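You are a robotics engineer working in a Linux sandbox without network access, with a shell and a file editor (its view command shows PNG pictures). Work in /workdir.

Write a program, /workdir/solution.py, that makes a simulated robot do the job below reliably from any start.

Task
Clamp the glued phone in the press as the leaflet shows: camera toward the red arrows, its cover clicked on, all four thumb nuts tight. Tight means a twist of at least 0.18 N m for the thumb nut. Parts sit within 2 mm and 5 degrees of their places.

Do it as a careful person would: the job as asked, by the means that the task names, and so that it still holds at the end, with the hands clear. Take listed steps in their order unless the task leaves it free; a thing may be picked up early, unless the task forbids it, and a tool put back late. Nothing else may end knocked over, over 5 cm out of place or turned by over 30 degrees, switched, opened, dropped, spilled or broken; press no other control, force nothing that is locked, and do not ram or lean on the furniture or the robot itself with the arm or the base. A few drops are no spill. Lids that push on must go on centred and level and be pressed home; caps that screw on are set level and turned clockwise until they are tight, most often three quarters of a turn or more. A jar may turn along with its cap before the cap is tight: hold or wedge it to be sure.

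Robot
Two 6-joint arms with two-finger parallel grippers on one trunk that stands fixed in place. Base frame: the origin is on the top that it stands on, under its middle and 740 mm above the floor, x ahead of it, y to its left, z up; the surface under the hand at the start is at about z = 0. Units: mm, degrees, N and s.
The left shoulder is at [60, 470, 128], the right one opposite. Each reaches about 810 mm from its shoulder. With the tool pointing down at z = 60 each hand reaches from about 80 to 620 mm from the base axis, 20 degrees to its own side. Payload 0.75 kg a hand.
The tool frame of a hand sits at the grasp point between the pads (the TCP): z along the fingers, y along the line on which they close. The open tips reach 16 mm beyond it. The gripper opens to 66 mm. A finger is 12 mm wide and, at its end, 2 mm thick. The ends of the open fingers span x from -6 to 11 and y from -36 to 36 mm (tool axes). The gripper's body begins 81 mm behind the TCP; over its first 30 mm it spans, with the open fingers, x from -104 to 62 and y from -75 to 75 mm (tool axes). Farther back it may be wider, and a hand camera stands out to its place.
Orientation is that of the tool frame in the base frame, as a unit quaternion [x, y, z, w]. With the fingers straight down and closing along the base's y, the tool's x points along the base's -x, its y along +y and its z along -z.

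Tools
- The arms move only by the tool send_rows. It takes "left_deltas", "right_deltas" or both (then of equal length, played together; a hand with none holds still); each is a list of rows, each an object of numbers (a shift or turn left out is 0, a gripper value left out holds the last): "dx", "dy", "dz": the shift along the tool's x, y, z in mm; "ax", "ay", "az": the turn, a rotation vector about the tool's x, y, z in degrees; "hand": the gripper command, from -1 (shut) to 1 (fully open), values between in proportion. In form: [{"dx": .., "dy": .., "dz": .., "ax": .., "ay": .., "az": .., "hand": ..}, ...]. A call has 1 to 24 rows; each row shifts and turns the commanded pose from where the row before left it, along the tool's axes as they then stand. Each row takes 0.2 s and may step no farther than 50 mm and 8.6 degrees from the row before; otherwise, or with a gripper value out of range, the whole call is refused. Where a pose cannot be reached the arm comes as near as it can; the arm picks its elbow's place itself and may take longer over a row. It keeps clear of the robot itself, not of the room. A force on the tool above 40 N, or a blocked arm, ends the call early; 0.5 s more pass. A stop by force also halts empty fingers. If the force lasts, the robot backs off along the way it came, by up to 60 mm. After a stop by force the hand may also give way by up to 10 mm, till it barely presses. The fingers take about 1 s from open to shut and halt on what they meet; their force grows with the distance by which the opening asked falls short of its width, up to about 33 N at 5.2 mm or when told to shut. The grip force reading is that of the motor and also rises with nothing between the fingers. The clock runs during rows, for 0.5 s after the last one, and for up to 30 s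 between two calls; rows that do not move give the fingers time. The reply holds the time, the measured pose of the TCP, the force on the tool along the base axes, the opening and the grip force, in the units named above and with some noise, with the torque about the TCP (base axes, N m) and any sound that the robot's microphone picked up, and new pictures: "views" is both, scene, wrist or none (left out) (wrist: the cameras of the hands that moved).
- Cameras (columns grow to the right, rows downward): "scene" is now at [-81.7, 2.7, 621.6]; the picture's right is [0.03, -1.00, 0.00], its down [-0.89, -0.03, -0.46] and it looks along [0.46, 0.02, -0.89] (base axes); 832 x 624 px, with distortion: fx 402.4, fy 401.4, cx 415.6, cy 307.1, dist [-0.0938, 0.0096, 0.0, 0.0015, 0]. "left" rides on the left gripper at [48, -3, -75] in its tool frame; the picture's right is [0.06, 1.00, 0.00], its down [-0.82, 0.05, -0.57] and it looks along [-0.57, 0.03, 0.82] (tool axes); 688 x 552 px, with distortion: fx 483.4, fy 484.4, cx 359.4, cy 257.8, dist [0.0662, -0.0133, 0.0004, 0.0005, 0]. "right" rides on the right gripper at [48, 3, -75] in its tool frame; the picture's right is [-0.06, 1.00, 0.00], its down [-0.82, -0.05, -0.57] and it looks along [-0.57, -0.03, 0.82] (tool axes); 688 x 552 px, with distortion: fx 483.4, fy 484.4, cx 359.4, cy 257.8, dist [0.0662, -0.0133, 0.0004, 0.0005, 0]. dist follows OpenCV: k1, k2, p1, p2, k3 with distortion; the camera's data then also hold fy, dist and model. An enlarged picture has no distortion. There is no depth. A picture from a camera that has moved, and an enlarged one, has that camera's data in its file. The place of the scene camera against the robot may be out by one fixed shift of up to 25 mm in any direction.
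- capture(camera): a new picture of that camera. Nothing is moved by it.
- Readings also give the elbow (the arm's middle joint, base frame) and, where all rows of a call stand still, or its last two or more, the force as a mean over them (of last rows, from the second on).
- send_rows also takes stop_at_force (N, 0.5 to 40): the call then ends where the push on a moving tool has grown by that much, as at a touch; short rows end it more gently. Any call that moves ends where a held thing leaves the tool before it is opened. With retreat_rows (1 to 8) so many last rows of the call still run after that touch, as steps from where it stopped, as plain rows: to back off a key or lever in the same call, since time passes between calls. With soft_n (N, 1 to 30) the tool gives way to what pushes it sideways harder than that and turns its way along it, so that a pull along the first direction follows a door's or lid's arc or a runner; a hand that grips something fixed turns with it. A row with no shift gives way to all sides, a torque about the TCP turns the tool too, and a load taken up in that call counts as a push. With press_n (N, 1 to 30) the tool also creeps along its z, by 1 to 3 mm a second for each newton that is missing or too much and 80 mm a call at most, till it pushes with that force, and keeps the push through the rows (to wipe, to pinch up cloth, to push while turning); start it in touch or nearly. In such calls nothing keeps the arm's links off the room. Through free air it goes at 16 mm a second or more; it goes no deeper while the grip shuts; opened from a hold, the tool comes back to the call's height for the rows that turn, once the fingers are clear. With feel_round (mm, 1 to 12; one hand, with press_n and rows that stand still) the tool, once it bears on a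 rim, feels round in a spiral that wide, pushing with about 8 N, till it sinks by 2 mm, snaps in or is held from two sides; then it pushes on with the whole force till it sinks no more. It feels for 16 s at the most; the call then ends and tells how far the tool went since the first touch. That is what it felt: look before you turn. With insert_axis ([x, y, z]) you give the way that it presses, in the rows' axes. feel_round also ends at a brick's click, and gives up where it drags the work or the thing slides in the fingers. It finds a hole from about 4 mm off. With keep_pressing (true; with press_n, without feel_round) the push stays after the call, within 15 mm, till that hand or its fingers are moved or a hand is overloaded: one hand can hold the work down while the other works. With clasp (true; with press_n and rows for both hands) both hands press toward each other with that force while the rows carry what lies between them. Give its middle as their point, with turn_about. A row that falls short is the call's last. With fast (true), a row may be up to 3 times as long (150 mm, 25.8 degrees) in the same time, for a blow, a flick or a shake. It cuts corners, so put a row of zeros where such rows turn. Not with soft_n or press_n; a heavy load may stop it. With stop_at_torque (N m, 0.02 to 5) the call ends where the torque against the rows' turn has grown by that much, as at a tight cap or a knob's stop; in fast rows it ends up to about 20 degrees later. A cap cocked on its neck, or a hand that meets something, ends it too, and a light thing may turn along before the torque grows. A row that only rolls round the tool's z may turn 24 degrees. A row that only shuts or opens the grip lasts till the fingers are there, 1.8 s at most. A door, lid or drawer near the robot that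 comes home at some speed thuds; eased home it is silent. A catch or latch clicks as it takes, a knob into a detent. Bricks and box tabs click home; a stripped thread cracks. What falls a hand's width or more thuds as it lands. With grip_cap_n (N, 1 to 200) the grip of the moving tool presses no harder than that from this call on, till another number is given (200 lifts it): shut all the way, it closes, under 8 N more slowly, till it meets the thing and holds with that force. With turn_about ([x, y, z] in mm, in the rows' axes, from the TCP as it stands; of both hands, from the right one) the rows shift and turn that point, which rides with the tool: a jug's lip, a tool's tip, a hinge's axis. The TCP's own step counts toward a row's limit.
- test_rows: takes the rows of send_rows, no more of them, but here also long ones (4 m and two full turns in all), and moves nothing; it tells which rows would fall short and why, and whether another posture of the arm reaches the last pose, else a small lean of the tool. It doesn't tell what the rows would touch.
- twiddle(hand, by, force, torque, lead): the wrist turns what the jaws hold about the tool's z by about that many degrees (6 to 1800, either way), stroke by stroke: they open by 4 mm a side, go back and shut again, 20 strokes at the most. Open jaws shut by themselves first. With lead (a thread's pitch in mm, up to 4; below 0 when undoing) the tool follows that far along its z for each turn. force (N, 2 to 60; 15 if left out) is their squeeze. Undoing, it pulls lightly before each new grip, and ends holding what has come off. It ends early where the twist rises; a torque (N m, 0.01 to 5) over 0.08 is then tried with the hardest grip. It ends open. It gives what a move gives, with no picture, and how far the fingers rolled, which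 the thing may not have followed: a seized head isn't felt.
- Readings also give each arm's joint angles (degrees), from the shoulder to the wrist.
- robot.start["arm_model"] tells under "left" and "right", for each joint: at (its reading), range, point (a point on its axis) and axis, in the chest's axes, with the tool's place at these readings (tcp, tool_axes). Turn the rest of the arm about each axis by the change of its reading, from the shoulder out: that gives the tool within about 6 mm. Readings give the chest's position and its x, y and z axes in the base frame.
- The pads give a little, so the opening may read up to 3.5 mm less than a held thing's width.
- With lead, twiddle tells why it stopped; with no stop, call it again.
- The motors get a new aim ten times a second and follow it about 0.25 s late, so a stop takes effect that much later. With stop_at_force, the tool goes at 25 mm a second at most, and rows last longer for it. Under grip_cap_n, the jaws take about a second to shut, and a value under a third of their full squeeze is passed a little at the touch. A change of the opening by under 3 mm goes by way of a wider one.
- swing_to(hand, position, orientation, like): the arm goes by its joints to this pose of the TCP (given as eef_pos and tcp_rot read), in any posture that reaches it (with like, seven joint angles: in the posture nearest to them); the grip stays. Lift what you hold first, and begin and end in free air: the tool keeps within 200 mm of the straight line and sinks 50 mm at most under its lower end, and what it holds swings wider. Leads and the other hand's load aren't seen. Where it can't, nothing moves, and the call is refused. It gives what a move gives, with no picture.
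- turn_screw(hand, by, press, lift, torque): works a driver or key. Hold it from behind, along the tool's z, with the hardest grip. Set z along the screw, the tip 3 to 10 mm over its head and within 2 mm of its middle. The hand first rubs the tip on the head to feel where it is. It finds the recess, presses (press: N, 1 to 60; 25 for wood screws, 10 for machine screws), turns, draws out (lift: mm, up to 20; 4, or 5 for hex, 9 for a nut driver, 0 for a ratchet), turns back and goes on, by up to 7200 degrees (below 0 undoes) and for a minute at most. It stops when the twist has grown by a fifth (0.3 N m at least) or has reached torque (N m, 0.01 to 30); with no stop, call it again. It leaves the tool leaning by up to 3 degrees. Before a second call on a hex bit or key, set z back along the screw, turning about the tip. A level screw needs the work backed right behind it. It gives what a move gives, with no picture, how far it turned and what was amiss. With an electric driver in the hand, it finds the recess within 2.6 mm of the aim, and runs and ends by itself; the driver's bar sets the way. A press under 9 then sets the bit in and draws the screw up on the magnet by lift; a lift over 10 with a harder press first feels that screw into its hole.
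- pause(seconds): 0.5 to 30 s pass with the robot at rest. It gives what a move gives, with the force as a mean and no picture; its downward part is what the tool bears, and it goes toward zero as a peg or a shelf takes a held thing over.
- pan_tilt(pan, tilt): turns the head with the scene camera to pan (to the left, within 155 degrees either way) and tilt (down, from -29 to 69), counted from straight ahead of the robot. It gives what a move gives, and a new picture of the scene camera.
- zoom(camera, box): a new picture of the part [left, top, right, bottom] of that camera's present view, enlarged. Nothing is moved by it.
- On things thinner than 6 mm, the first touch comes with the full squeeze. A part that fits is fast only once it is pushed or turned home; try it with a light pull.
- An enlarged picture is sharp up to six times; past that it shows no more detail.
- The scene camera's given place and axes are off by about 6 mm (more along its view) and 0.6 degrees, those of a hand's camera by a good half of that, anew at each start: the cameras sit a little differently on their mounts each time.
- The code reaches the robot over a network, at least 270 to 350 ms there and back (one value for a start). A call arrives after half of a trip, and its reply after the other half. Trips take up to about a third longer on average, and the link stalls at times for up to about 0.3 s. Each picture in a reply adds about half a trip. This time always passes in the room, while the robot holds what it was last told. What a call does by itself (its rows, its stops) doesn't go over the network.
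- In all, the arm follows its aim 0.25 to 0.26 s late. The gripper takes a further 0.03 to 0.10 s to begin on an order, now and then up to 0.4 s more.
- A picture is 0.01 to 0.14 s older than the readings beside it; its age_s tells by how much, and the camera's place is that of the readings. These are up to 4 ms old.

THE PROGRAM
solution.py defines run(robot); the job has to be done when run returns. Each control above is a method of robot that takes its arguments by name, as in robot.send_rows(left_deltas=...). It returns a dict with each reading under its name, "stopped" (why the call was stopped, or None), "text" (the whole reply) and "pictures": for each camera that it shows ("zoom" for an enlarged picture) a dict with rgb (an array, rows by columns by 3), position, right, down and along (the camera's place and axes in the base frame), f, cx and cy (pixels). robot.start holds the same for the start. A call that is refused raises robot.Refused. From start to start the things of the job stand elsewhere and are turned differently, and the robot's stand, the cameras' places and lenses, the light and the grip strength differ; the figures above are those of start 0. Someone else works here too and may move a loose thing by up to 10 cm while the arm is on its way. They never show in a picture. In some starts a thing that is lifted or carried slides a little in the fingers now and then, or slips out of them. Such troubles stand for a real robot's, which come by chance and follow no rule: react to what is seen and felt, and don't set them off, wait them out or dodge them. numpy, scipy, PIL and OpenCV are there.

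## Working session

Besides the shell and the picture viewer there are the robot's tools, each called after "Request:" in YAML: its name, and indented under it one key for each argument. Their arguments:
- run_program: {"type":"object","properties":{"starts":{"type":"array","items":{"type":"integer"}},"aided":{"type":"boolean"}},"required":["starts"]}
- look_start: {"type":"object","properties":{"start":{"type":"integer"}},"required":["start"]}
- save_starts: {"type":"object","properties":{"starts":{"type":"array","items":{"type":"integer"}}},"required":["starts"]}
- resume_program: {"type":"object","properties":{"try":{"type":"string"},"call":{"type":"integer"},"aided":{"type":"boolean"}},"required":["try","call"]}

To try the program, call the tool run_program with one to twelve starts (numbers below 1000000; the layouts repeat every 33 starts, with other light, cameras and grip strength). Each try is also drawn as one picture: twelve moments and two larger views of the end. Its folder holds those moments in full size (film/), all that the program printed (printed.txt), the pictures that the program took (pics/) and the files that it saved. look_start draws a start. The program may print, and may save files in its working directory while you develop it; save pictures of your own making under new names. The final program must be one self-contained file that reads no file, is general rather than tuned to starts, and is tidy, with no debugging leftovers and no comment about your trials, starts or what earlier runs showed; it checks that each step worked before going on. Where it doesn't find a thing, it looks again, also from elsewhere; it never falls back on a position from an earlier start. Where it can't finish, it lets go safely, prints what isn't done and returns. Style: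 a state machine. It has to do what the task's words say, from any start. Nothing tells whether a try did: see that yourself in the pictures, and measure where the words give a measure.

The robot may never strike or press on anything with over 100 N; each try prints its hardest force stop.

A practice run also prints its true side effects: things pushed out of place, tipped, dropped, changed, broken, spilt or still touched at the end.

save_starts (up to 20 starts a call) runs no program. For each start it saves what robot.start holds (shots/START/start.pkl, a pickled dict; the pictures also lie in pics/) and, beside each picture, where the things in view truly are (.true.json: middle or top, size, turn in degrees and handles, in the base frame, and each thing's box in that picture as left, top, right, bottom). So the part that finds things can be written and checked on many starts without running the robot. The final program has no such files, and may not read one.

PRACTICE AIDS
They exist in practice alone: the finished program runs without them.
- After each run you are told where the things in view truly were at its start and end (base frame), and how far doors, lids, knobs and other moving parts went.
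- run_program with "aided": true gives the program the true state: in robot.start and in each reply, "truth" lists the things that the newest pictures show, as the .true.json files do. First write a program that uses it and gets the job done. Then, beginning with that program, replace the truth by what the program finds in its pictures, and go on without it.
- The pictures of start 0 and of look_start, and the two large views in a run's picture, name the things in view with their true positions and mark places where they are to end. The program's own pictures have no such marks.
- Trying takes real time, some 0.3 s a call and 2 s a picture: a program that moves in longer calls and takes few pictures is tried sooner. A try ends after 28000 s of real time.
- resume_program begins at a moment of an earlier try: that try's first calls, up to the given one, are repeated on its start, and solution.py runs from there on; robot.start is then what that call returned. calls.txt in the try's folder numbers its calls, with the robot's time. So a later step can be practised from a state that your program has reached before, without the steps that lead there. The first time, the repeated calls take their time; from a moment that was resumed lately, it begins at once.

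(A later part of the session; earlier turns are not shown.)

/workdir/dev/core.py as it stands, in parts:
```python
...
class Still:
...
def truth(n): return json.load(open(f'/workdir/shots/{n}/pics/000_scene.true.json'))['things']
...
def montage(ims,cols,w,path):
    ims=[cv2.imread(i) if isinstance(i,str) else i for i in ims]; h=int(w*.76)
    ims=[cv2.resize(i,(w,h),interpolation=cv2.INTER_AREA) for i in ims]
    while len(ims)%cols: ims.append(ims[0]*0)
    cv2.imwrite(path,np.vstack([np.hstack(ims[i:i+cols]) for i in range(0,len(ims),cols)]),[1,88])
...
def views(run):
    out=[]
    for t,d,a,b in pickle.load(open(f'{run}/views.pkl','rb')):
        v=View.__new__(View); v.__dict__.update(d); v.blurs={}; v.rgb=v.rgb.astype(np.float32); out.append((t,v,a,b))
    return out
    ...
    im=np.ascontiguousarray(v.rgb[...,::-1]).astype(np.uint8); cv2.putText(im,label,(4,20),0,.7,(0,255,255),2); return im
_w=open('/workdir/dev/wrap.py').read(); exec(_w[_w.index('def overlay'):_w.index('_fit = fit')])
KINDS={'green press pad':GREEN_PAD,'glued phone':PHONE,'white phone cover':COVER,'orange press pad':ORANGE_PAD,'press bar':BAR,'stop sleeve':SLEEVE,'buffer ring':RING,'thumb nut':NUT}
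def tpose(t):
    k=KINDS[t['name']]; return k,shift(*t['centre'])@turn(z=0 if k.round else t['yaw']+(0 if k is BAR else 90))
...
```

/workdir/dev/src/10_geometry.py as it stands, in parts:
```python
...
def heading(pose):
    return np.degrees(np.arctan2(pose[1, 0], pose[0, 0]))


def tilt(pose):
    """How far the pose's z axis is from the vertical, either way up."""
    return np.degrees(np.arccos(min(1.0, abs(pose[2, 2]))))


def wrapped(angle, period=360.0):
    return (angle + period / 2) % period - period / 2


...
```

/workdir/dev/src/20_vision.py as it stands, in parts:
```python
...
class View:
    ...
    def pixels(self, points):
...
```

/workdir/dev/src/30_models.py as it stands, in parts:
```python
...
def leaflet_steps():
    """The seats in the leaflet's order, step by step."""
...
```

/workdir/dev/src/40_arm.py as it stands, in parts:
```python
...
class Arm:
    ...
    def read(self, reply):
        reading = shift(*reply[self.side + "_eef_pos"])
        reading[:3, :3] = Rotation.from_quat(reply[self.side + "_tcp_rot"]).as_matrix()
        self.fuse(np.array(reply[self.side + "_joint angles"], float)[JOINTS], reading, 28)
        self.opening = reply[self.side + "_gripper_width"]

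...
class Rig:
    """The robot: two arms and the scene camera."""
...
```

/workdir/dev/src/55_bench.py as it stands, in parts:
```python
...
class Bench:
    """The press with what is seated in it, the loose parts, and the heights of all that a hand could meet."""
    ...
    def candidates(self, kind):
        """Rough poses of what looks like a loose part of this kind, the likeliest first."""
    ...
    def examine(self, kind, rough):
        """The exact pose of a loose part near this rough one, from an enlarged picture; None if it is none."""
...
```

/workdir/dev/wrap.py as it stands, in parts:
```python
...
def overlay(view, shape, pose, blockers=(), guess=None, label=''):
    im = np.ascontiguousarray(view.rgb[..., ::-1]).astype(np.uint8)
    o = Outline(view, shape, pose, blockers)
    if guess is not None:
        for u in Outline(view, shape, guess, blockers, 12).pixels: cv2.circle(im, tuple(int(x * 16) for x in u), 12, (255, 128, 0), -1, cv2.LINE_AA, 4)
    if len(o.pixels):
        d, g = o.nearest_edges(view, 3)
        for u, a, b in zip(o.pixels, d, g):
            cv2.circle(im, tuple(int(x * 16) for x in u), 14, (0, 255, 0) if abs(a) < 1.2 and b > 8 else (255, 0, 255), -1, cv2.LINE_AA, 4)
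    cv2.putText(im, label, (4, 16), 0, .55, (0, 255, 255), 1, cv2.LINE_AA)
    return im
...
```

Request:
run_program:
  starts: [4,5,7,10,11,12,15,18,19,21,24,28]
  aided: true

```text
start 4: the program ran to its end; ended at 44 s after 35 calls; force stops 0; side effects: none; picture: runs/011_start4/film.png
truly, at the start (base frame, mm): green press pad middle [263.0, 117.0, 17.0], turned -90.0 degrees; glued phone middle [407.0, 117.0, 18.0], turned -90.0 degrees; orange press pad middle [466.0, 239.0, 11.0], turned 77.0 degrees; press bar middle [313.0, -229.0, 11.0], turned -76.0 degrees; press bar middle [445.0, -211.0, 11.0], turned -90.0 degrees; stop sleeve middle [183.0, -204.0, 12.0], turned -83.0 degrees; buffer ring middle [425.0, -119.0, 10.0], turned 150.0 degrees; stop sleeve middle [238.0, -252.0, 18.0], turned 176.0 degrees; buffer ring middle [427.0, -385.0, 4.0], turned -171.0 degrees; stop sleeve middle [158.0, -351.0, 12.0], turned 121.0 degrees; buffer ring middle [181.0, 10.0, 7.0], turned 162.0 degrees; stop sleeve middle [198.0, -254.0, 18.0], turned 31.0 degrees; buffer ring middle [93.0, -103.0, 4.0], turned 76.0 degrees; white phone cover middle [263.0, 220.0, 15.0], turned -90.0 degrees; thumb nut middle [88.0, -341.0, 7.0], turned 173.0 degrees; thumb nut middle [119.0, -162.0, 7.0], turned -102.0 degrees
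truly, at the end (base frame, mm): green press pad middle [263.0, 117.0, 17.0], turned -90.0 degrees; glued phone middle [407.0, 117.0, 18.0], turned -90.0 degrees; orange press pad middle [466.0, 239.0, 11.0], turned 77.0 degrees; press bar middle [313.0, -229.0, 11.0], turned -76.0 degrees; press bar middle [445.0, -211.0, 11.0], turned -90.0 degrees; stop sleeve middle [183.0, -204.0, 12.0], turned -83.0 degrees; buffer ring middle [425.0, -119.0, 10.0], turned 150.0 degrees; stop sleeve middle [238.0, -252.0, 18.0], turned 176.0 degrees; buffer ring middle [427.0, -385.0, 4.0], turned -171.0 degrees; stop sleeve middle [158.0, -351.0, 12.0], turned 121.0 degrees; buffer ring middle [181.0, 10.0, 7.0], turned 162.0 degrees; stop sleeve middle [198.0, -254.0, 18.0], turned 31.0 degrees; buffer ring middle [93.0, -103.0, 4.0], turned 76.0 degrees; white phone cover middle [263.0, 220.0, 15.0], turned -90.0 degrees; thumb nut middle [88.0, -341.0, 7.0], turned 173.0 degrees; thumb nut middle [119.0, -162.0, 7.0], turned -102.0 degrees

start 5: the program ran to its end; ended at 42 s after 35 calls; force stops 0; side effects: none; picture: runs/011_start5/film.png
truly, at the start (base frame, mm): green press pad middle [263.0, 167.0, 17.0], turned -90.0 degrees; glued phone middle [407.0, 167.0, 18.0], turned -90.0 degrees; orange press pad middle [383.0, 290.0, 11.0], turned 2.0 degrees; press bar middle [389.0, -161.0, 11.0], turned -90.0 degrees; press bar middle [445.0, -161.0, 11.0], turned -90.0 degrees; stop sleeve middle [182.0, -99.0, 12.0], turned -135.0 degrees; buffer ring middle [130.0, -155.0, 4.0], turned -36.0 degrees; stop sleeve middle [211.0, -342.0, 12.0], turned -129.0 degrees; buffer ring middle [459.0, 22.0, 10.0], turned -174.0 degrees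; stop sleeve middle [172.0, -154.0, 7.0], turned -90.0 degrees; buffer ring middle [86.0, -86.0, 4.0], turned -150.0 degrees; stop sleeve middle [192.0, 8.0, 18.0], turned 176.0 degrees; buffer ring middle [427.0, -43.0, 10.0], turned 16.0 degrees; white phone cover middle [263.0, 270.0, 15.0], turned -90.0 degrees; thumb nut middle [66.0, -203.0, 7.0], turned 58.0 degrees; thumb nut middle [135.0, -57.0, 7.0], turned -28.0 degrees
truly, at the end (base frame, mm): green press pad middle [263.0, 167.0, 17.0], turned -90.0 degrees; glued phone middle [407.0, 167.0, 18.0], turned -90.0 degrees; orange press pad middle [383.0, 290.0, 11.0], turned 2.0 degrees; press bar middle [389.0, -161.0, 11.0], turned -90.0 degrees; press bar middle [445.0, -161.0, 11.0], turned -90.0 degrees; stop sleeve middle [182.0, -99.0, 12.0], turned -135.0 degrees; buffer ring middle [130.0, -155.0, 4.0], turned -36.0 degrees; stop sleeve middle [211.0, -342.0, 12.0], turned -129.0 degrees; buffer ring middle [459.0, 22.0, 10.0], turned -174.0 degrees; stop sleeve middle [172.0, -154.0, 7.0], turned -90.0 degrees; buffer ring middle [86.0, -86.0, 4.0], turned -150.0 degrees; stop sleeve middle [192.0, 8.0, 18.0], turned 176.0 degrees; buffer ring middle [427.0, -43.0, 10.0], turned 16.0 degrees; white phone cover middle [263.0, 270.0, 15.0], turned -90.0 degrees; thumb nut middle [66.0, -203.0, 7.0], turned 58.0 degrees; thumb nut middle [135.0, -57.0, 7.0], turned -28.0 degrees

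start 7: the program ran to its end; ended at 41 s after 35 calls; force stops 0; side effects: none; picture: runs/011_start7/film.png
truly, at the start (base frame, mm): green press pad middle [263.0, 167.0, 17.0], turned -90.0 degrees; glued phone middle [407.0, 167.0, 18.0], turned -90.0 degrees; orange press pad middle [492.0, 311.0, 10.0], turned -105.0 degrees; press bar middle [389.0, -161.0, 11.0], turned -90.0 degrees; press bar middle [445.0, -161.0, 11.0], turned -90.0 degrees; stop sleeve middle [144.0, -106.0, 12.0], turned -58.0 degrees; buffer ring middle [466.0, -45.0, 10.0], turned -25.0 degrees; stop sleeve middle [212.0, -241.0, 18.0], turned 79.0 degrees; buffer ring middle [449.0, 32.0, 10.0], turned 58.0 degrees; stop sleeve middle [445.0, -254.0, 18.0], turned -174.0 degrees; buffer ring middle [89.0, -180.0, 4.0], turned -106.0 degrees; stop sleeve middle [181.0, -180.0, 12.0], turned -170.0 degrees; buffer ring middle [238.0, -134.0, 10.0], turned -38.0 degrees; white phone cover middle [263.0, 270.0, 15.0], turned -90.0 degrees; thumb nut middle [281.0, -70.0, 13.0], turned -90.0 degrees; thumb nut middle [151.0, 52.0, 7.0], turned 42.0 degrees
truly, at the end (base frame, mm): green press pad middle [263.0, 167.0, 17.0], turned -90.0 degrees; glued phone middle [407.0, 167.0, 18.0], turned -90.0 degrees; orange press pad middle [492.0, 311.0, 10.0], turned -105.0 degrees; press bar middle [389.0, -161.0, 11.0], turned -90.0 degrees; press bar middle [445.0, -161.0, 11.0], turned -90.0 degrees; stop sleeve middle [144.0, -106.0, 12.0], turned -58.0 degrees; buffer ring middle [466.0, -45.0, 10.0], turned -25.0 degrees; stop sleeve middle [212.0, -241.0, 18.0], turned 79.0 degrees; buffer ring middle [449.0, 32.0, 10.0], turned 58.0 degrees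; stop sleeve middle [445.0, -254.0, 18.0], turned -174.0 degrees; buffer ring middle [89.0, -180.0, 4.0], turned -106.0 degrees; stop sleeve middle [181.0, -180.0, 12.0], turned -170.0 degrees; buffer ring middle [238.0, -134.0, 10.0], turned -38.0 degrees; white phone cover middle [263.0, 270.0, 15.0], turned -90.0 degrees; thumb nut middle [281.0, -70.0, 13.0], turned -90.0 degrees; thumb nut middle [151.0, 52.0, 7.0], turned 42.0 degrees

start 10: the program ran to its end; ended at 45 s after 35 calls; force stops 0; side effects: none; picture: runs/011_start10/film.png
truly, at the start (base frame, mm): green press pad middle [263.0, 167.0, 17.0], turned -90.0 degrees; glued phone middle [407.0, 167.0, 18.0], turned -90.0 degrees; orange press pad middle [428.0, 332.0, 10.0], turned -92.0 degrees; press bar middle [389.0, -161.0, 11.0], turned -90.0 degrees; press bar middle [445.0, -161.0, 11.0], turned -90.0 degrees; stop sleeve middle [352.0, -153.0, 18.0], turned 91.0 degrees; buffer ring middle [257.0, -124.0, 10.0], turned 38.0 degrees; stop sleeve middle [144.0, 159.0, 12.0], turned -8.0 degrees; buffer ring middle [80.0, -2.0, 4.0], turned -145.0 degrees; stop sleeve middle [313.0, -200.0, 18.0], turned 106.0 degrees; buffer ring middle [161.0, 72.0, 4.0], turned 163.0 degrees; stop sleeve middle [172.0, -84.0, 12.0], turned -8.0 degrees; buffer ring middle [446.0, -250.0, 10.0], turned 35.0 degrees; white phone cover middle [263.0, 270.0, 15.0], turned -90.0 degrees; thumb nut middle [402.0, -247.0, 13.0], turned 88.0 degrees; thumb nut middle [188.0, -274.0, 10.0], turned 67.0 degrees
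truly, at the end (base frame, mm): green press pad middle [263.0, 167.0, 17.0], turned -90.0 degrees; glued phone middle [407.0, 167.0, 18.0], turned -90.0 degrees; orange press pad middle [428.0, 332.0, 10.0], turned -92.0 degrees; press bar middle [389.0, -161.0, 11.0], turned -90.0 degrees; press bar middle [445.0, -161.0, 11.0], turned -90.0 degrees; stop sleeve middle [352.0, -153.0, 18.0], turned 91.0 degrees; buffer ring middle [257.0, -124.0, 10.0], turned 38.0 degrees; stop sleeve middle [144.0, 159.0, 12.0], turned -8.0 degrees; buffer ring middle [80.0, -2.0, 4.0], turned -145.0 degrees; stop sleeve middle [313.0, -200.0, 18.0], turned 106.0 degrees; buffer ring middle [161.0, 72.0, 4.0], turned 163.0 degrees; stop sleeve middle [172.0, -84.0, 12.0], turned -8.0 degrees; buffer ring middle [446.0, -250.0, 10.0], turned 35.0 degrees; white phone cover middle [263.0, 270.0, 15.0], turned -90.0 degrees; thumb nut middle [402.0, -247.0, 13.0], turned 88.0 degrees; thumb nut middle [188.0, -274.0, 10.0], turned 67.0 degrees

start 11: the program ran to its end; ended at 39 s after 35 calls; force stops 0; side effects: none; picture: runs/011_start11/film.png
truly, at the start (base frame, mm): green press pad middle [263.0, 167.0, 17.0], turned -90.0 degrees; glued phone middle [407.0, 167.0, 18.0], turned -90.0 degrees; orange press pad middle [372.0, 279.0, 11.0], turned -11.0 degrees; press bar middle [389.0, -161.0, 11.0], turned -90.0 degrees; press bar middle [445.0, -161.0, 11.0], turned -90.0 degrees; stop sleeve middle [227.0, -161.0, 18.0], turned -87.0 degrees; buffer ring middle [180.0, -155.0, 4.0], turned 171.0 degrees; stop sleeve middle [289.0, 117.0, 18.0], turned -90.0 degrees; buffer ring middle [92.0, -85.0, 4.0], turned -177.0 degrees; stop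 sleeve middle [194.0, 9.0, 18.0], turned -9.0 degrees; buffer ring middle [437.0, -322.0, 4.0], turned -165.0 degrees; stop sleeve middle [217.0, -121.0, 18.0], turned -44.0 degrees; buffer ring middle [129.0, -57.0, 4.0], turned -107.0 degrees; white phone cover middle [263.0, 270.0, 15.0], turned -90.0 degrees; thumb nut middle [443.0, -17.0, 13.0], turned 155.0 degrees; thumb nut middle [286.0, -89.0, 13.0], turned 87.0 degrees
truly, at the end (base frame, mm): green press pad middle [263.0, 167.0, 17.0], turned -90.0 degrees; glued phone middle [407.0, 167.0, 18.0], turned -90.0 degrees; orange press pad middle [372.0, 279.0, 11.0], turned -11.0 degrees; press bar middle [389.0, -161.0, 11.0], turned -90.0 degrees; press bar middle [445.0, -161.0, 11.0], turned -90.0 degrees; stop sleeve middle [227.0, -161.0, 18.0], turned -87.0 degrees; buffer ring middle [180.0, -155.0, 4.0], turned 171.0 degrees; stop sleeve middle [289.0, 117.0, 18.0], turned -90.0 degrees; buffer ring middle [92.0, -85.0, 4.0], turned -177.0 degrees; stop sleeve middle [194.0, 9.0, 18.0], turned -9.0 degrees; buffer ring middle [437.0, -322.0, 4.0], turned -165.0 degrees; stop sleeve middle [217.0, -121.0, 18.0], turned -44.0 degrees; buffer ring middle [129.0, -57.0, 4.0], turned -107.0 degrees; white phone cover middle [263.0, 270.0, 15.0], turned -90.0 degrees; thumb nut middle [443.0, -17.0, 13.0], turned 155.0 degrees; thumb nut middle [286.0, -89.0, 13.0], turned 87.0 degrees

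start 12: the program ran to its end; ended at 44 s after 35 calls; force stops 0; side effects: none; picture: runs/011_start12/film.png
truly, at the start (base frame, mm): green press pad middle [263.0, 217.0, 17.0], turned -90.0 degrees; glued phone middle [407.0, 217.0, 18.0], turned -90.0 degrees; orange press pad middle [425.0, 378.0, 11.0], turned -107.0 degrees; press bar middle [389.0, -111.0, 11.0], turned -90.0 degrees; press bar middle [449.0, -157.0, 11.0], turned -106.0 degrees; stop sleeve middle [451.0, -16.0, 18.0], turned -97.0 degrees; buffer ring middle [445.0, 135.0, 10.0], turned 34.0 degrees; stop sleeve middle [260.0, -63.0, 18.0], turned 115.0 degrees; buffer ring middle [83.0, -112.0, 4.0], turned 139.0 degrees; stop sleeve middle [279.0, -148.0, 18.0], turned 169.0 degrees; buffer ring middle [430.0, -61.0, 10.0], turned -78.0 degrees; stop sleeve middle [125.0, 161.0, 12.0], turned 31.0 degrees; buffer ring middle [184.0, -91.0, 8.0], turned -11.0 degrees; white phone cover middle [263.0, 320.0, 15.0], turned -90.0 degrees; thumb nut middle [283.0, -205.0, 13.0], turned 58.0 degrees; thumb nut middle [431.0, 45.0, 13.0], turned 68.0 degrees
truly, at the end (base frame, mm): green press pad middle [263.0, 217.0, 17.0], turned -90.0 degrees; glued phone middle [407.0, 217.0, 18.0], turned -90.0 degrees; orange press pad middle [425.0, 378.0, 11.0], turned -107.0 degrees; press bar middle [389.0, -111.0, 11.0], turned -90.0 degrees; press bar middle [449.0, -157.0, 11.0], turned -106.0 degrees; stop sleeve middle [451.0, -16.0, 18.0], turned -97.0 degrees; buffer ring middle [445.0, 135.0, 10.0], turned 34.0 degrees; stop sleeve middle [260.0, -63.0, 18.0], turned 115.0 degrees; buffer ring middle [83.0, -112.0, 4.0], turned 139.0 degrees; stop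 sleeve middle [279.0, -148.0, 18.0], turned 169.0 degrees; buffer ring middle [430.0, -61.0, 10.0], turned -78.0 degrees; stop sleeve middle [125.0, 161.0, 12.0], turned 31.0 degrees; buffer ring middle [184.0, -91.0, 8.0], turned -11.0 degrees; white phone cover middle [263.0, 320.0, 15.0], turned -90.0 degrees; thumb nut middle [283.0, -205.0, 13.0], turned 58.0 degrees; thumb nut middle [431.0, 45.0, 13.0], turned 68.0 degrees

start 15: the program ran to its end; ended at 39 s after 35 calls; force stops 0; side effects: none; picture: runs/011_start15/film.png
truly, at the start (base frame, mm): green press pad middle [263.0, 167.0, 17.0], turned -90.0 degrees; glued phone middle [407.0, 167.0, 18.0], turned -90.0 degrees; orange press pad middle [463.0, 335.0, 10.0], turned -98.0 degrees; press bar middle [389.0, -161.0, 11.0], turned -90.0 degrees; press bar middle [445.0, -161.0, 11.0], turned -90.0 degrees; stop sleeve middle [260.0, -96.0, 18.0], turned 147.0 degrees; buffer ring middle [162.0, -29.0, 4.0], turned 53.0 degrees; stop sleeve middle [260.0, -204.0, 18.0], turned -161.0 degrees; buffer ring middle [224.0, -170.0, 10.0], turned -155.0 degrees; stop sleeve middle [170.0, -103.0, 7.0], turned 91.0 degrees; buffer ring middle [414.0, 26.0, 10.0], turned -93.0 degrees; stop sleeve middle [104.0, -176.0, 12.0], turned 51.0 degrees; buffer ring middle [151.0, -177.0, 4.0], turned -55.0 degrees; white phone cover middle [263.0, 270.0, 15.0], turned -90.0 degrees; thumb nut middle [116.0, -27.0, 7.0], turned -58.0 degrees; thumb nut middle [337.0, -259.0, 13.0], turned 66.0 degrees
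truly, at the end (base frame, mm): green press pad middle [263.0, 167.0, 17.0], turned -90.0 degrees; glued phone middle [407.0, 167.0, 18.0], turned -90.0 degrees; orange press pad middle [463.0, 335.0, 10.0], turned -98.0 degrees; press bar middle [389.0, -161.0, 11.0], turned -90.0 degrees; press bar middle [445.0, -161.0, 11.0], turned -90.0 degrees; stop sleeve middle [260.0, -96.0, 18.0], turned 147.0 degrees; buffer ring middle [162.0, -29.0, 4.0], turned 53.0 degrees; stop sleeve middle [260.0, -204.0, 18.0], turned -161.0 degrees; buffer ring middle [224.0, -170.0, 10.0], turned -155.0 degrees; stop sleeve middle [170.0, -103.0, 7.0], turned 91.0 degrees; buffer ring middle [414.0, 26.0, 10.0], turned -93.0 degrees; stop sleeve middle [104.0, -176.0, 12.0], turned 51.0 degrees; buffer ring middle [151.0, -177.0, 4.0], turned -55.0 degrees; white phone cover middle [263.0, 270.0, 15.0], turned -90.0 degrees; thumb nut middle [116.0, -27.0, 7.0], turned -58.0 degrees; thumb nut middle [337.0, -259.0, 13.0], turned 66.0 degrees

start 18: the program ran to its end; ended at 43 s after 35 calls; force stops 0; side effects: none; picture: runs/011_start18/film.png
truly, at the start (base frame, mm): green press pad middle [263.0, 167.0, 17.0], turned -90.0 degrees; glued phone middle [407.0, 167.0, 18.0], turned -90.0 degrees; orange press pad middle [386.0, 285.0, 11.0], turned 159.0 degrees; press bar middle [409.0, -132.0, 11.0], turned 92.0 degrees; press bar middle [464.0, -147.0, 11.0], turned 90.0 degrees; stop sleeve middle [182.0, 230.0, 12.0], turned 102.0 degrees; buffer ring middle [293.0, -149.0, 10.0], turned 120.0 degrees; stop sleeve middle [105.0, 84.0, 12.0], turned 43.0 degrees; buffer ring middle [435.0, 7.0, 10.0], turned 67.0 degrees; stop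 sleeve middle [374.0, -243.0, 18.0], turned -161.0 degrees; buffer ring middle [269.0, -226.0, 10.0], turned 127.0 degrees; stop sleeve middle [194.0, 50.0, 18.0], turned -77.0 degrees; buffer ring middle [182.0, -128.0, 7.0], turned 47.0 degrees; white phone cover middle [263.0, 270.0, 15.0], turned -90.0 degrees; thumb nut middle [76.0, -202.0, 7.0], turned -49.0 degrees; thumb nut middle [334.0, -74.0, 13.0], turned -126.0 degrees
truly, at the end (base frame, mm): green press pad middle [263.0, 167.0, 17.0], turned -90.0 degrees; glued phone middle [407.0, 167.0, 18.0], turned -90.0 degrees; orange press pad middle [386.0, 285.0, 11.0], turned 159.0 degrees; press bar middle [409.0, -132.0, 11.0], turned 92.0 degrees; press bar middle [464.0, -147.0, 11.0], turned 90.0 degrees; stop sleeve middle [182.0, 230.0, 12.0], turned 102.0 degrees; buffer ring middle [293.0, -149.0, 10.0], turned 120.0 degrees; stop sleeve middle [105.0, 84.0, 12.0], turned 43.0 degrees; buffer ring middle [435.0, 7.0, 10.0], turned 67.0 degrees; stop sleeve middle [374.0, -243.0, 18.0], turned -161.0 degrees; buffer ring middle [269.0, -226.0, 10.0], turned 127.0 degrees; stop sleeve middle [194.0, 50.0, 18.0], turned -77.0 degrees; buffer ring middle [182.0, -128.0, 7.0], turned 47.0 degrees; white phone cover middle [263.0, 270.0, 15.0], turned -90.0 degrees; thumb nut middle [76.0, -202.0, 7.0], turned -49.0 degrees; thumb nut middle [334.0, -74.0, 13.0], turned -126.0 degrees

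start 19: the program ran to its end; ended at 41 s after 35 calls; force stops 0; side effects: none; picture: runs/011_start19/film.png
truly, at the start (base frame, mm): green press pad middle [263.0, 167.0, 17.0], turned -90.0 degrees; glued phone middle [407.0, 167.0, 18.0], turned -90.0 degrees; orange press pad middle [123.0, 149.0, 5.0], turned -24.0 degrees; press bar middle [389.0, -161.0, 11.0], turned -90.0 degrees; press bar middle [475.0, -256.0, 11.0], turned 157.0 degrees; stop sleeve middle [131.0, -37.0, 12.0], turned -164.0 degrees; buffer ring middle [217.0, -150.0, 10.0], turned 31.0 degrees; stop sleeve middle [119.0, -157.0, 12.0], turned -127.0 degrees; buffer ring middle [453.0, -47.0, 10.0], turned -178.0 degrees; stop sleeve middle [468.0, -171.0, 18.0], turned -110.0 degrees; buffer ring middle [133.0, -238.0, 4.0], turned 1.0 degrees; stop sleeve middle [165.0, -56.0, 12.0], turned 93.0 degrees; buffer ring middle [204.0, -45.0, 10.0], turned 12.0 degrees; white phone cover middle [263.0, 270.0, 15.0], turned -90.0 degrees; thumb nut middle [273.0, -118.0, 13.0], turned -96.0 degrees; thumb nut middle [457.0, 71.0, 13.0], turned 53.0 degrees
truly, at the end (base frame, mm): green press pad middle [263.0, 167.0, 17.0], turned -90.0 degrees; glued phone middle [407.0, 167.0, 18.0], turned -90.0 degrees; orange press pad middle [123.0, 149.0, 5.0], turned -24.0 degrees; press bar middle [389.0, -161.0, 11.0], turned -90.0 degrees; press bar middle [475.0, -256.0, 11.0], turned 157.0 degrees; stop sleeve middle [131.0, -37.0, 12.0], turned -164.0 degrees; buffer ring middle [217.0, -150.0, 10.0], turned 31.0 degrees; stop sleeve middle [119.0, -157.0, 12.0], turned -127.0 degrees; buffer ring middle [453.0, -47.0, 10.0], turned -178.0 degrees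; stop sleeve middle [468.0, -171.0, 18.0], turned -110.0 degrees; buffer ring middle [133.0, -238.0, 4.0], turned 1.0 degrees; stop sleeve middle [165.0, -56.0, 12.0], turned 93.0 degrees; buffer ring middle [204.0, -45.0, 10.0], turned 12.0 degrees; white phone cover middle [263.0, 270.0, 15.0], turned -90.0 degrees; thumb nut middle [273.0, -118.0, 13.0], turned -96.0 degrees; thumb nut middle [457.0, 71.0, 13.0], turned 53.0 degrees

start 21: the program ran to its end; ended at 45 s after 35 calls; force stops 0; side effects: none; picture: runs/011_start21/film.png
truly, at the start (base frame, mm): green press pad middle [263.0, 217.0, 17.0], turned -90.0 degrees; glued phone middle [407.0, 217.0, 18.0], turned -90.0 degrees; orange press pad middle [408.0, 345.0, 11.0], turned 7.0 degrees; press bar middle [386.0, -155.0, 11.0], turned 94.0 degrees; press bar middle [389.0, -21.0, 11.0], turned 3.0 degrees; stop sleeve middle [377.0, -63.0, 18.0], turned -15.0 degrees; buffer ring middle [235.0, -180.0, 10.0], turned -123.0 degrees; stop sleeve middle [153.0, 10.0, 12.0], turned 85.0 degrees; buffer ring middle [151.0, 212.0, 4.0], turned -111.0 degrees; stop sleeve middle [346.0, -190.0, 18.0], turned 130.0 degrees; buffer ring middle [219.0, -98.0, 10.0], turned 91.0 degrees; stop sleeve middle [195.0, -326.0, 12.0], turned -30.0 degrees; buffer ring middle [186.0, 105.0, 8.0], turned -8.0 degrees; white phone cover middle [263.0, 320.0, 15.0], turned -90.0 degrees; thumb nut middle [120.0, -164.0, 7.0], turned 31.0 degrees; thumb nut middle [430.0, -76.0, 13.0], turned -1.0 degrees
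truly, at the end (base frame, mm): green press pad middle [263.0, 217.0, 17.0], turned -90.0 degrees; glued phone middle [407.0, 217.0, 18.0], turned -90.0 degrees; orange press pad middle [408.0, 345.0, 11.0], turned 7.0 degrees; press bar middle [386.0, -155.0, 11.0], turned 94.0 degrees; press bar middle [389.0, -21.0, 11.0], turned 3.0 degrees; stop sleeve middle [377.0, -63.0, 18.0], turned -15.0 degrees; buffer ring middle [235.0, -180.0, 10.0], turned -123.0 degrees; stop sleeve middle [153.0, 10.0, 12.0], turned 85.0 degrees; buffer ring middle [151.0, 212.0, 4.0], turned -111.0 degrees; stop sleeve middle [346.0, -190.0, 18.0], turned 130.0 degrees; buffer ring middle [219.0, -98.0, 10.0], turned 91.0 degrees; stop sleeve middle [195.0, -326.0, 12.0], turned -30.0 degrees; buffer ring middle [186.0, 105.0, 8.0], turned -8.0 degrees; white phone cover middle [263.0, 320.0, 15.0], turned -90.0 degrees; thumb nut middle [120.0, -164.0, 7.0], turned 31.0 degrees; thumb nut middle [430.0, -76.0, 13.0], turned -1.0 degrees

start 24: the program ran to its end; ended at 43 s after 35 calls; force stops 0; side effects: none; picture: runs/011_start24/film.png
truly, at the start (base frame, mm): green press pad middle [263.0, 167.0, 17.0], turned -90.0 degrees; glued phone middle [407.0, 167.0, 18.0], turned -90.0 degrees; orange press pad middle [480.0, 318.0, 11.0], turned -160.0 degrees; press bar middle [307.0, -194.0, 11.0], turned -155.0 degrees; press bar middle [451.0, -125.0, 11.0], turned 77.0 degrees; stop sleeve middle [278.0, -264.0, 18.0], turned 179.0 degrees; buffer ring middle [203.0, -307.0, 4.0], turned -164.0 degrees; stop sleeve middle [175.0, -22.0, 7.0], turned -92.0 degrees; buffer ring middle [180.0, 18.0, 4.0], turned 152.0 degrees; stop sleeve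 middle [152.0, -182.0, 12.0], turned -1.0 degrees; buffer ring middle [299.0, -67.0, 10.0], turned -106.0 degrees; stop sleeve middle [272.0, -100.0, 18.0], turned 52.0 degrees; buffer ring middle [419.0, -348.0, 4.0], turned -99.0 degrees; white phone cover middle [263.0, 270.0, 15.0], turned -90.0 degrees; thumb nut middle [454.0, 72.0, 13.0], turned 98.0 degrees; thumb nut middle [101.0, -88.0, 7.0], turned -112.0 degrees
truly, at the end (base frame, mm): green press pad middle [263.0, 167.0, 17.0], turned -90.0 degrees; glued phone middle [407.0, 167.0, 18.0], turned -90.0 degrees; orange press pad middle [480.0, 318.0, 11.0], turned -160.0 degrees; press bar middle [307.0, -194.0, 11.0], turned -155.0 degrees; press bar middle [451.0, -125.0, 11.0], turned 77.0 degrees; stop sleeve middle [278.0, -264.0, 18.0], turned 179.0 degrees; buffer ring middle [203.0, -307.0, 4.0], turned -164.0 degrees; stop sleeve middle [175.0, -22.0, 7.0], turned -92.0 degrees; buffer ring middle [180.0, 18.0, 4.0], turned 152.0 degrees; stop sleeve middle [152.0, -182.0, 12.0], turned -1.0 degrees; buffer ring middle [299.0, -67.0, 10.0], turned -106.0 degrees; stop sleeve middle [272.0, -100.0, 18.0], turned 52.0 degrees; buffer ring middle [419.0, -348.0, 4.0], turned -99.0 degrees; white phone cover middle [263.0, 270.0, 15.0], turned -90.0 degrees; thumb nut middle [454.0, 72.0, 13.0], turned 98.0 degrees; thumb nut middle [101.0, -88.0, 7.0], turned -112.0 degrees

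start 28: the program ran to its end; ended at 38 s after 35 calls; force stops 0; side effects: none; picture: runs/011_start28/film.png
truly, at the start (base frame, mm): green press pad middle [263.0, 167.0, 17.0], turned -90.0 degrees; glued phone middle [407.0, 167.0, 18.0], turned -90.0 degrees; orange press pad middle [472.0, 294.0, 11.0], turned 80.0 degrees; press bar middle [389.0, -161.0, 11.0], turned -90.0 degrees; press bar middle [445.0, -161.0, 11.0], turned -90.0 degrees; stop sleeve middle [301.0, -257.0, 18.0], turned 117.0 degrees; buffer ring middle [456.0, -72.0, 10.0], turned -165.0 degrees; stop sleeve middle [159.0, -64.0, 12.0], turned 20.0 degrees; buffer ring middle [132.0, -175.0, 4.0], turned -2.0 degrees; stop sleeve middle [143.0, -105.0, 12.0], turned -79.0 degrees; buffer ring middle [157.0, 114.0, 4.0], turned -23.0 degrees; stop sleeve middle [182.0, -202.0, 12.0], turned -116.0 degrees; buffer ring middle [130.0, -230.0, 4.0], turned -180.0 degrees; white phone cover middle [263.0, 270.0, 15.0], turned -90.0 degrees; thumb nut middle [181.0, 3.0, 10.0], turned -166.0 degrees; thumb nut middle [342.0, -228.0, 13.0], turned 84.0 degrees
truly, at the end (base frame, mm): green press pad middle [263.0, 167.0, 17.0], turned -90.0 degrees; glued phone middle [407.0, 167.0, 18.0], turned -90.0 degrees; orange press pad middle [472.0, 294.0, 11.0], turned 80.0 degrees; press bar middle [389.0, -161.0, 11.0], turned -90.0 degrees; press bar middle [445.0, -161.0, 11.0], turned -90.0 degrees; stop sleeve middle [301.0, -257.0, 18.0], turned 117.0 degrees; buffer ring middle [456.0, -72.0, 10.0], turned -165.0 degrees; stop sleeve middle [159.0, -64.0, 12.0], turned 20.0 degrees; buffer ring middle [132.0, -175.0, 4.0], turned -2.0 degrees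; stop sleeve middle [143.0, -105.0, 12.0], turned -79.0 degrees; buffer ring middle [157.0, 114.0, 4.0], turned -23.0 degrees; stop sleeve middle [182.0, -202.0, 12.0], turned -116.0 degrees; buffer ring middle [130.0, -230.0, 4.0], turned -180.0 degrees; white phone cover middle [263.0, 270.0, 15.0], turned -90.0 degrees; thumb nut middle [181.0, 3.0, 10.0], turned -166.0 degrees; thumb nut middle [342.0, -228.0, 13.0], turned 84.0 degrees
```

```bash
cd /workdir && cat >> dev/core.py <<'EOF'
class ShotRig(Rig):
    """scene camera replayed from an x3 run"""
    def __init__(s,st,run='runs/011_start%d'):
        Rig.__init__(s,Still(st%33)); V=views(run%st); s.scene=V[0][1]; s.P=V[0][3]; s.Z=[(a,v) for t,v,a,b in V if t=='z']
    def look(s,points=None):
        if points is None: return s.scene
        m=points.mean(0); w=np.ptp(s.scene.pixels(points),axis=0).max()
        return min(s.Z,key=lambda z:np.linalg.norm((z[0]-m)[:2]))[1]
EOF
cat > tmp/t11.py <<'EOF'
exec(open('/workdir/dev/core.py').read())
ims=[]
for st in map(int,sys.argv[1:]):
    rig=ShotRig(st); t0=time.time(); b=Bench(rig,rig.P); T=truth(st%33); line=f'{st}'
    steps=leaflet_steps()
    for step in steps:
        k=step[0].kind; want=len(step); C=b.candidates(k)[:want+2]; res=[b.examine(k,c) for c in C]; got=[r for r in res if r is not None]
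        line+=f'\n   {k.name} {"".join("-x"[r is not None] for r in res)}' if len(got)!=want or any(r is None for r in res[:want]) else ''
        for t in T:
            if KINDS[t['name']] is not k or not got: continue
            G=tpose(t)[1]; r=min(got,key=lambda r:np.linalg.norm(r[:3,3]-G[:3,3])); e=r[:3,3]-G[:3,3]; dy=0 if k.round else wrapped(heading(r)-heading(G),360 if k.token else 180)
            if np.abs(e).max()>2.2 or abs(tilt(r)-t['tilt'])>3.5 or abs(dy)>1.5: line+=f'\n   {k.name} at {G[:3,3]} err {e} tilt {tilt(r):.0f}/{t["tilt"]} yaw {dy:.1f}'
        for i,(c,r) in enumerate(zip(C,res)):
            if (i<want)!=(r is not None) or (r is not None and tilt(r)>1):
                ims.append(overlay(rig.look(c[None,:3,3]),k.shape,c if r is None else r,label=f'{st} {k.name} {i} {r is not None and round(tilt(r))}'))
    print(line,round(time.time()-t0),flush=True)
montage(ims,6,320,'tmp/a.jpg')
EOF
python3 tmp/t11.py 4 5 7 10 11 12 15 18 19 21 24 28
```

```text
4
   sleeve x--x-x
   sleeve at [ 183.00 -204.00   12.00] err [ 15.24 -49.94   5.86] tilt 0/0 yaw 0.0 19
5
   sleeve xx--xx 24
7
   phone --x 18
10
   phone -x-
   sleeve x--xxx
   nut at [ 188.00 -274.00   10.00] err [-1.46  2.15  3.39] tilt 41/41 yaw 0.0 22
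11
   phone -x-
   nut at [286.00 -89.00  13.00] err [-0.08 -0.35  0.29] tilt 0/4 yaw 0.0 13
12
   sleeve xxxx-x 12
15
   phone at [407.00 167.00  18.00] err [ 2.75  1.41 -5.33] tilt 2/0 yaw 0.4
   sleeve xx--xx 12
18
   ring at [ 182.00 -128.00    7.00] err [ 0.63 -0.45 -0.15] tilt 26/22 yaw 0.0 16
19
   sleeve xx-xx- 16bash:  2907 Killed                     python3 tmp/t11.py 4 5 7 10 11 12 15 18 19 21 24 28
```

```bash
cd /workdir && sed -i 's/^    print(line,round/    del rig,b\n    print(line,round/' tmp/t11.py && sed -i 's/label=f.{st} {k.name} {i} {r is not None and round(tilt(r))}.))/label=f"{st} {k.name} {i} {r is not None and round(tilt(r))}"))/' tmp/t11.py && python3 - <<'EOF'
p='/workdir/dev/core.py'; s=open(p).read()
s=s.replace("""def overlay""","def overlay") 
s=s.replace("return min(s.Z,key=lambda z:np.linalg.norm((z[0]-m)[:2]))[1]","v=min(s.Z,key=lambda z:np.linalg.norm((z[0]-m)[:2]))[1]; [z[1].blurs.clear() for z in s.Z]; return v")
open(p,'w').write(s)
p='/workdir/dev/wrap.py'; s=open(p).read()
s=s.replace("cv2.putText(im, label, (4, 16), 0, .55, (0, 255, 255), 1, cv2.LINE_AA)","cv2.putText(im, label, (4, 16 if len(label) > 30 else 40), 0, .55 if len(label) > 30 else 1.4, (0, 255, 255), 1 if len(label) > 30 else 3, cv2.LINE_AA)")
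open(p,'w').write(s)
EOF
python3 tmp/t11.py 4 5 7 10 15 >/dev/null
```

```text
(no output)
```

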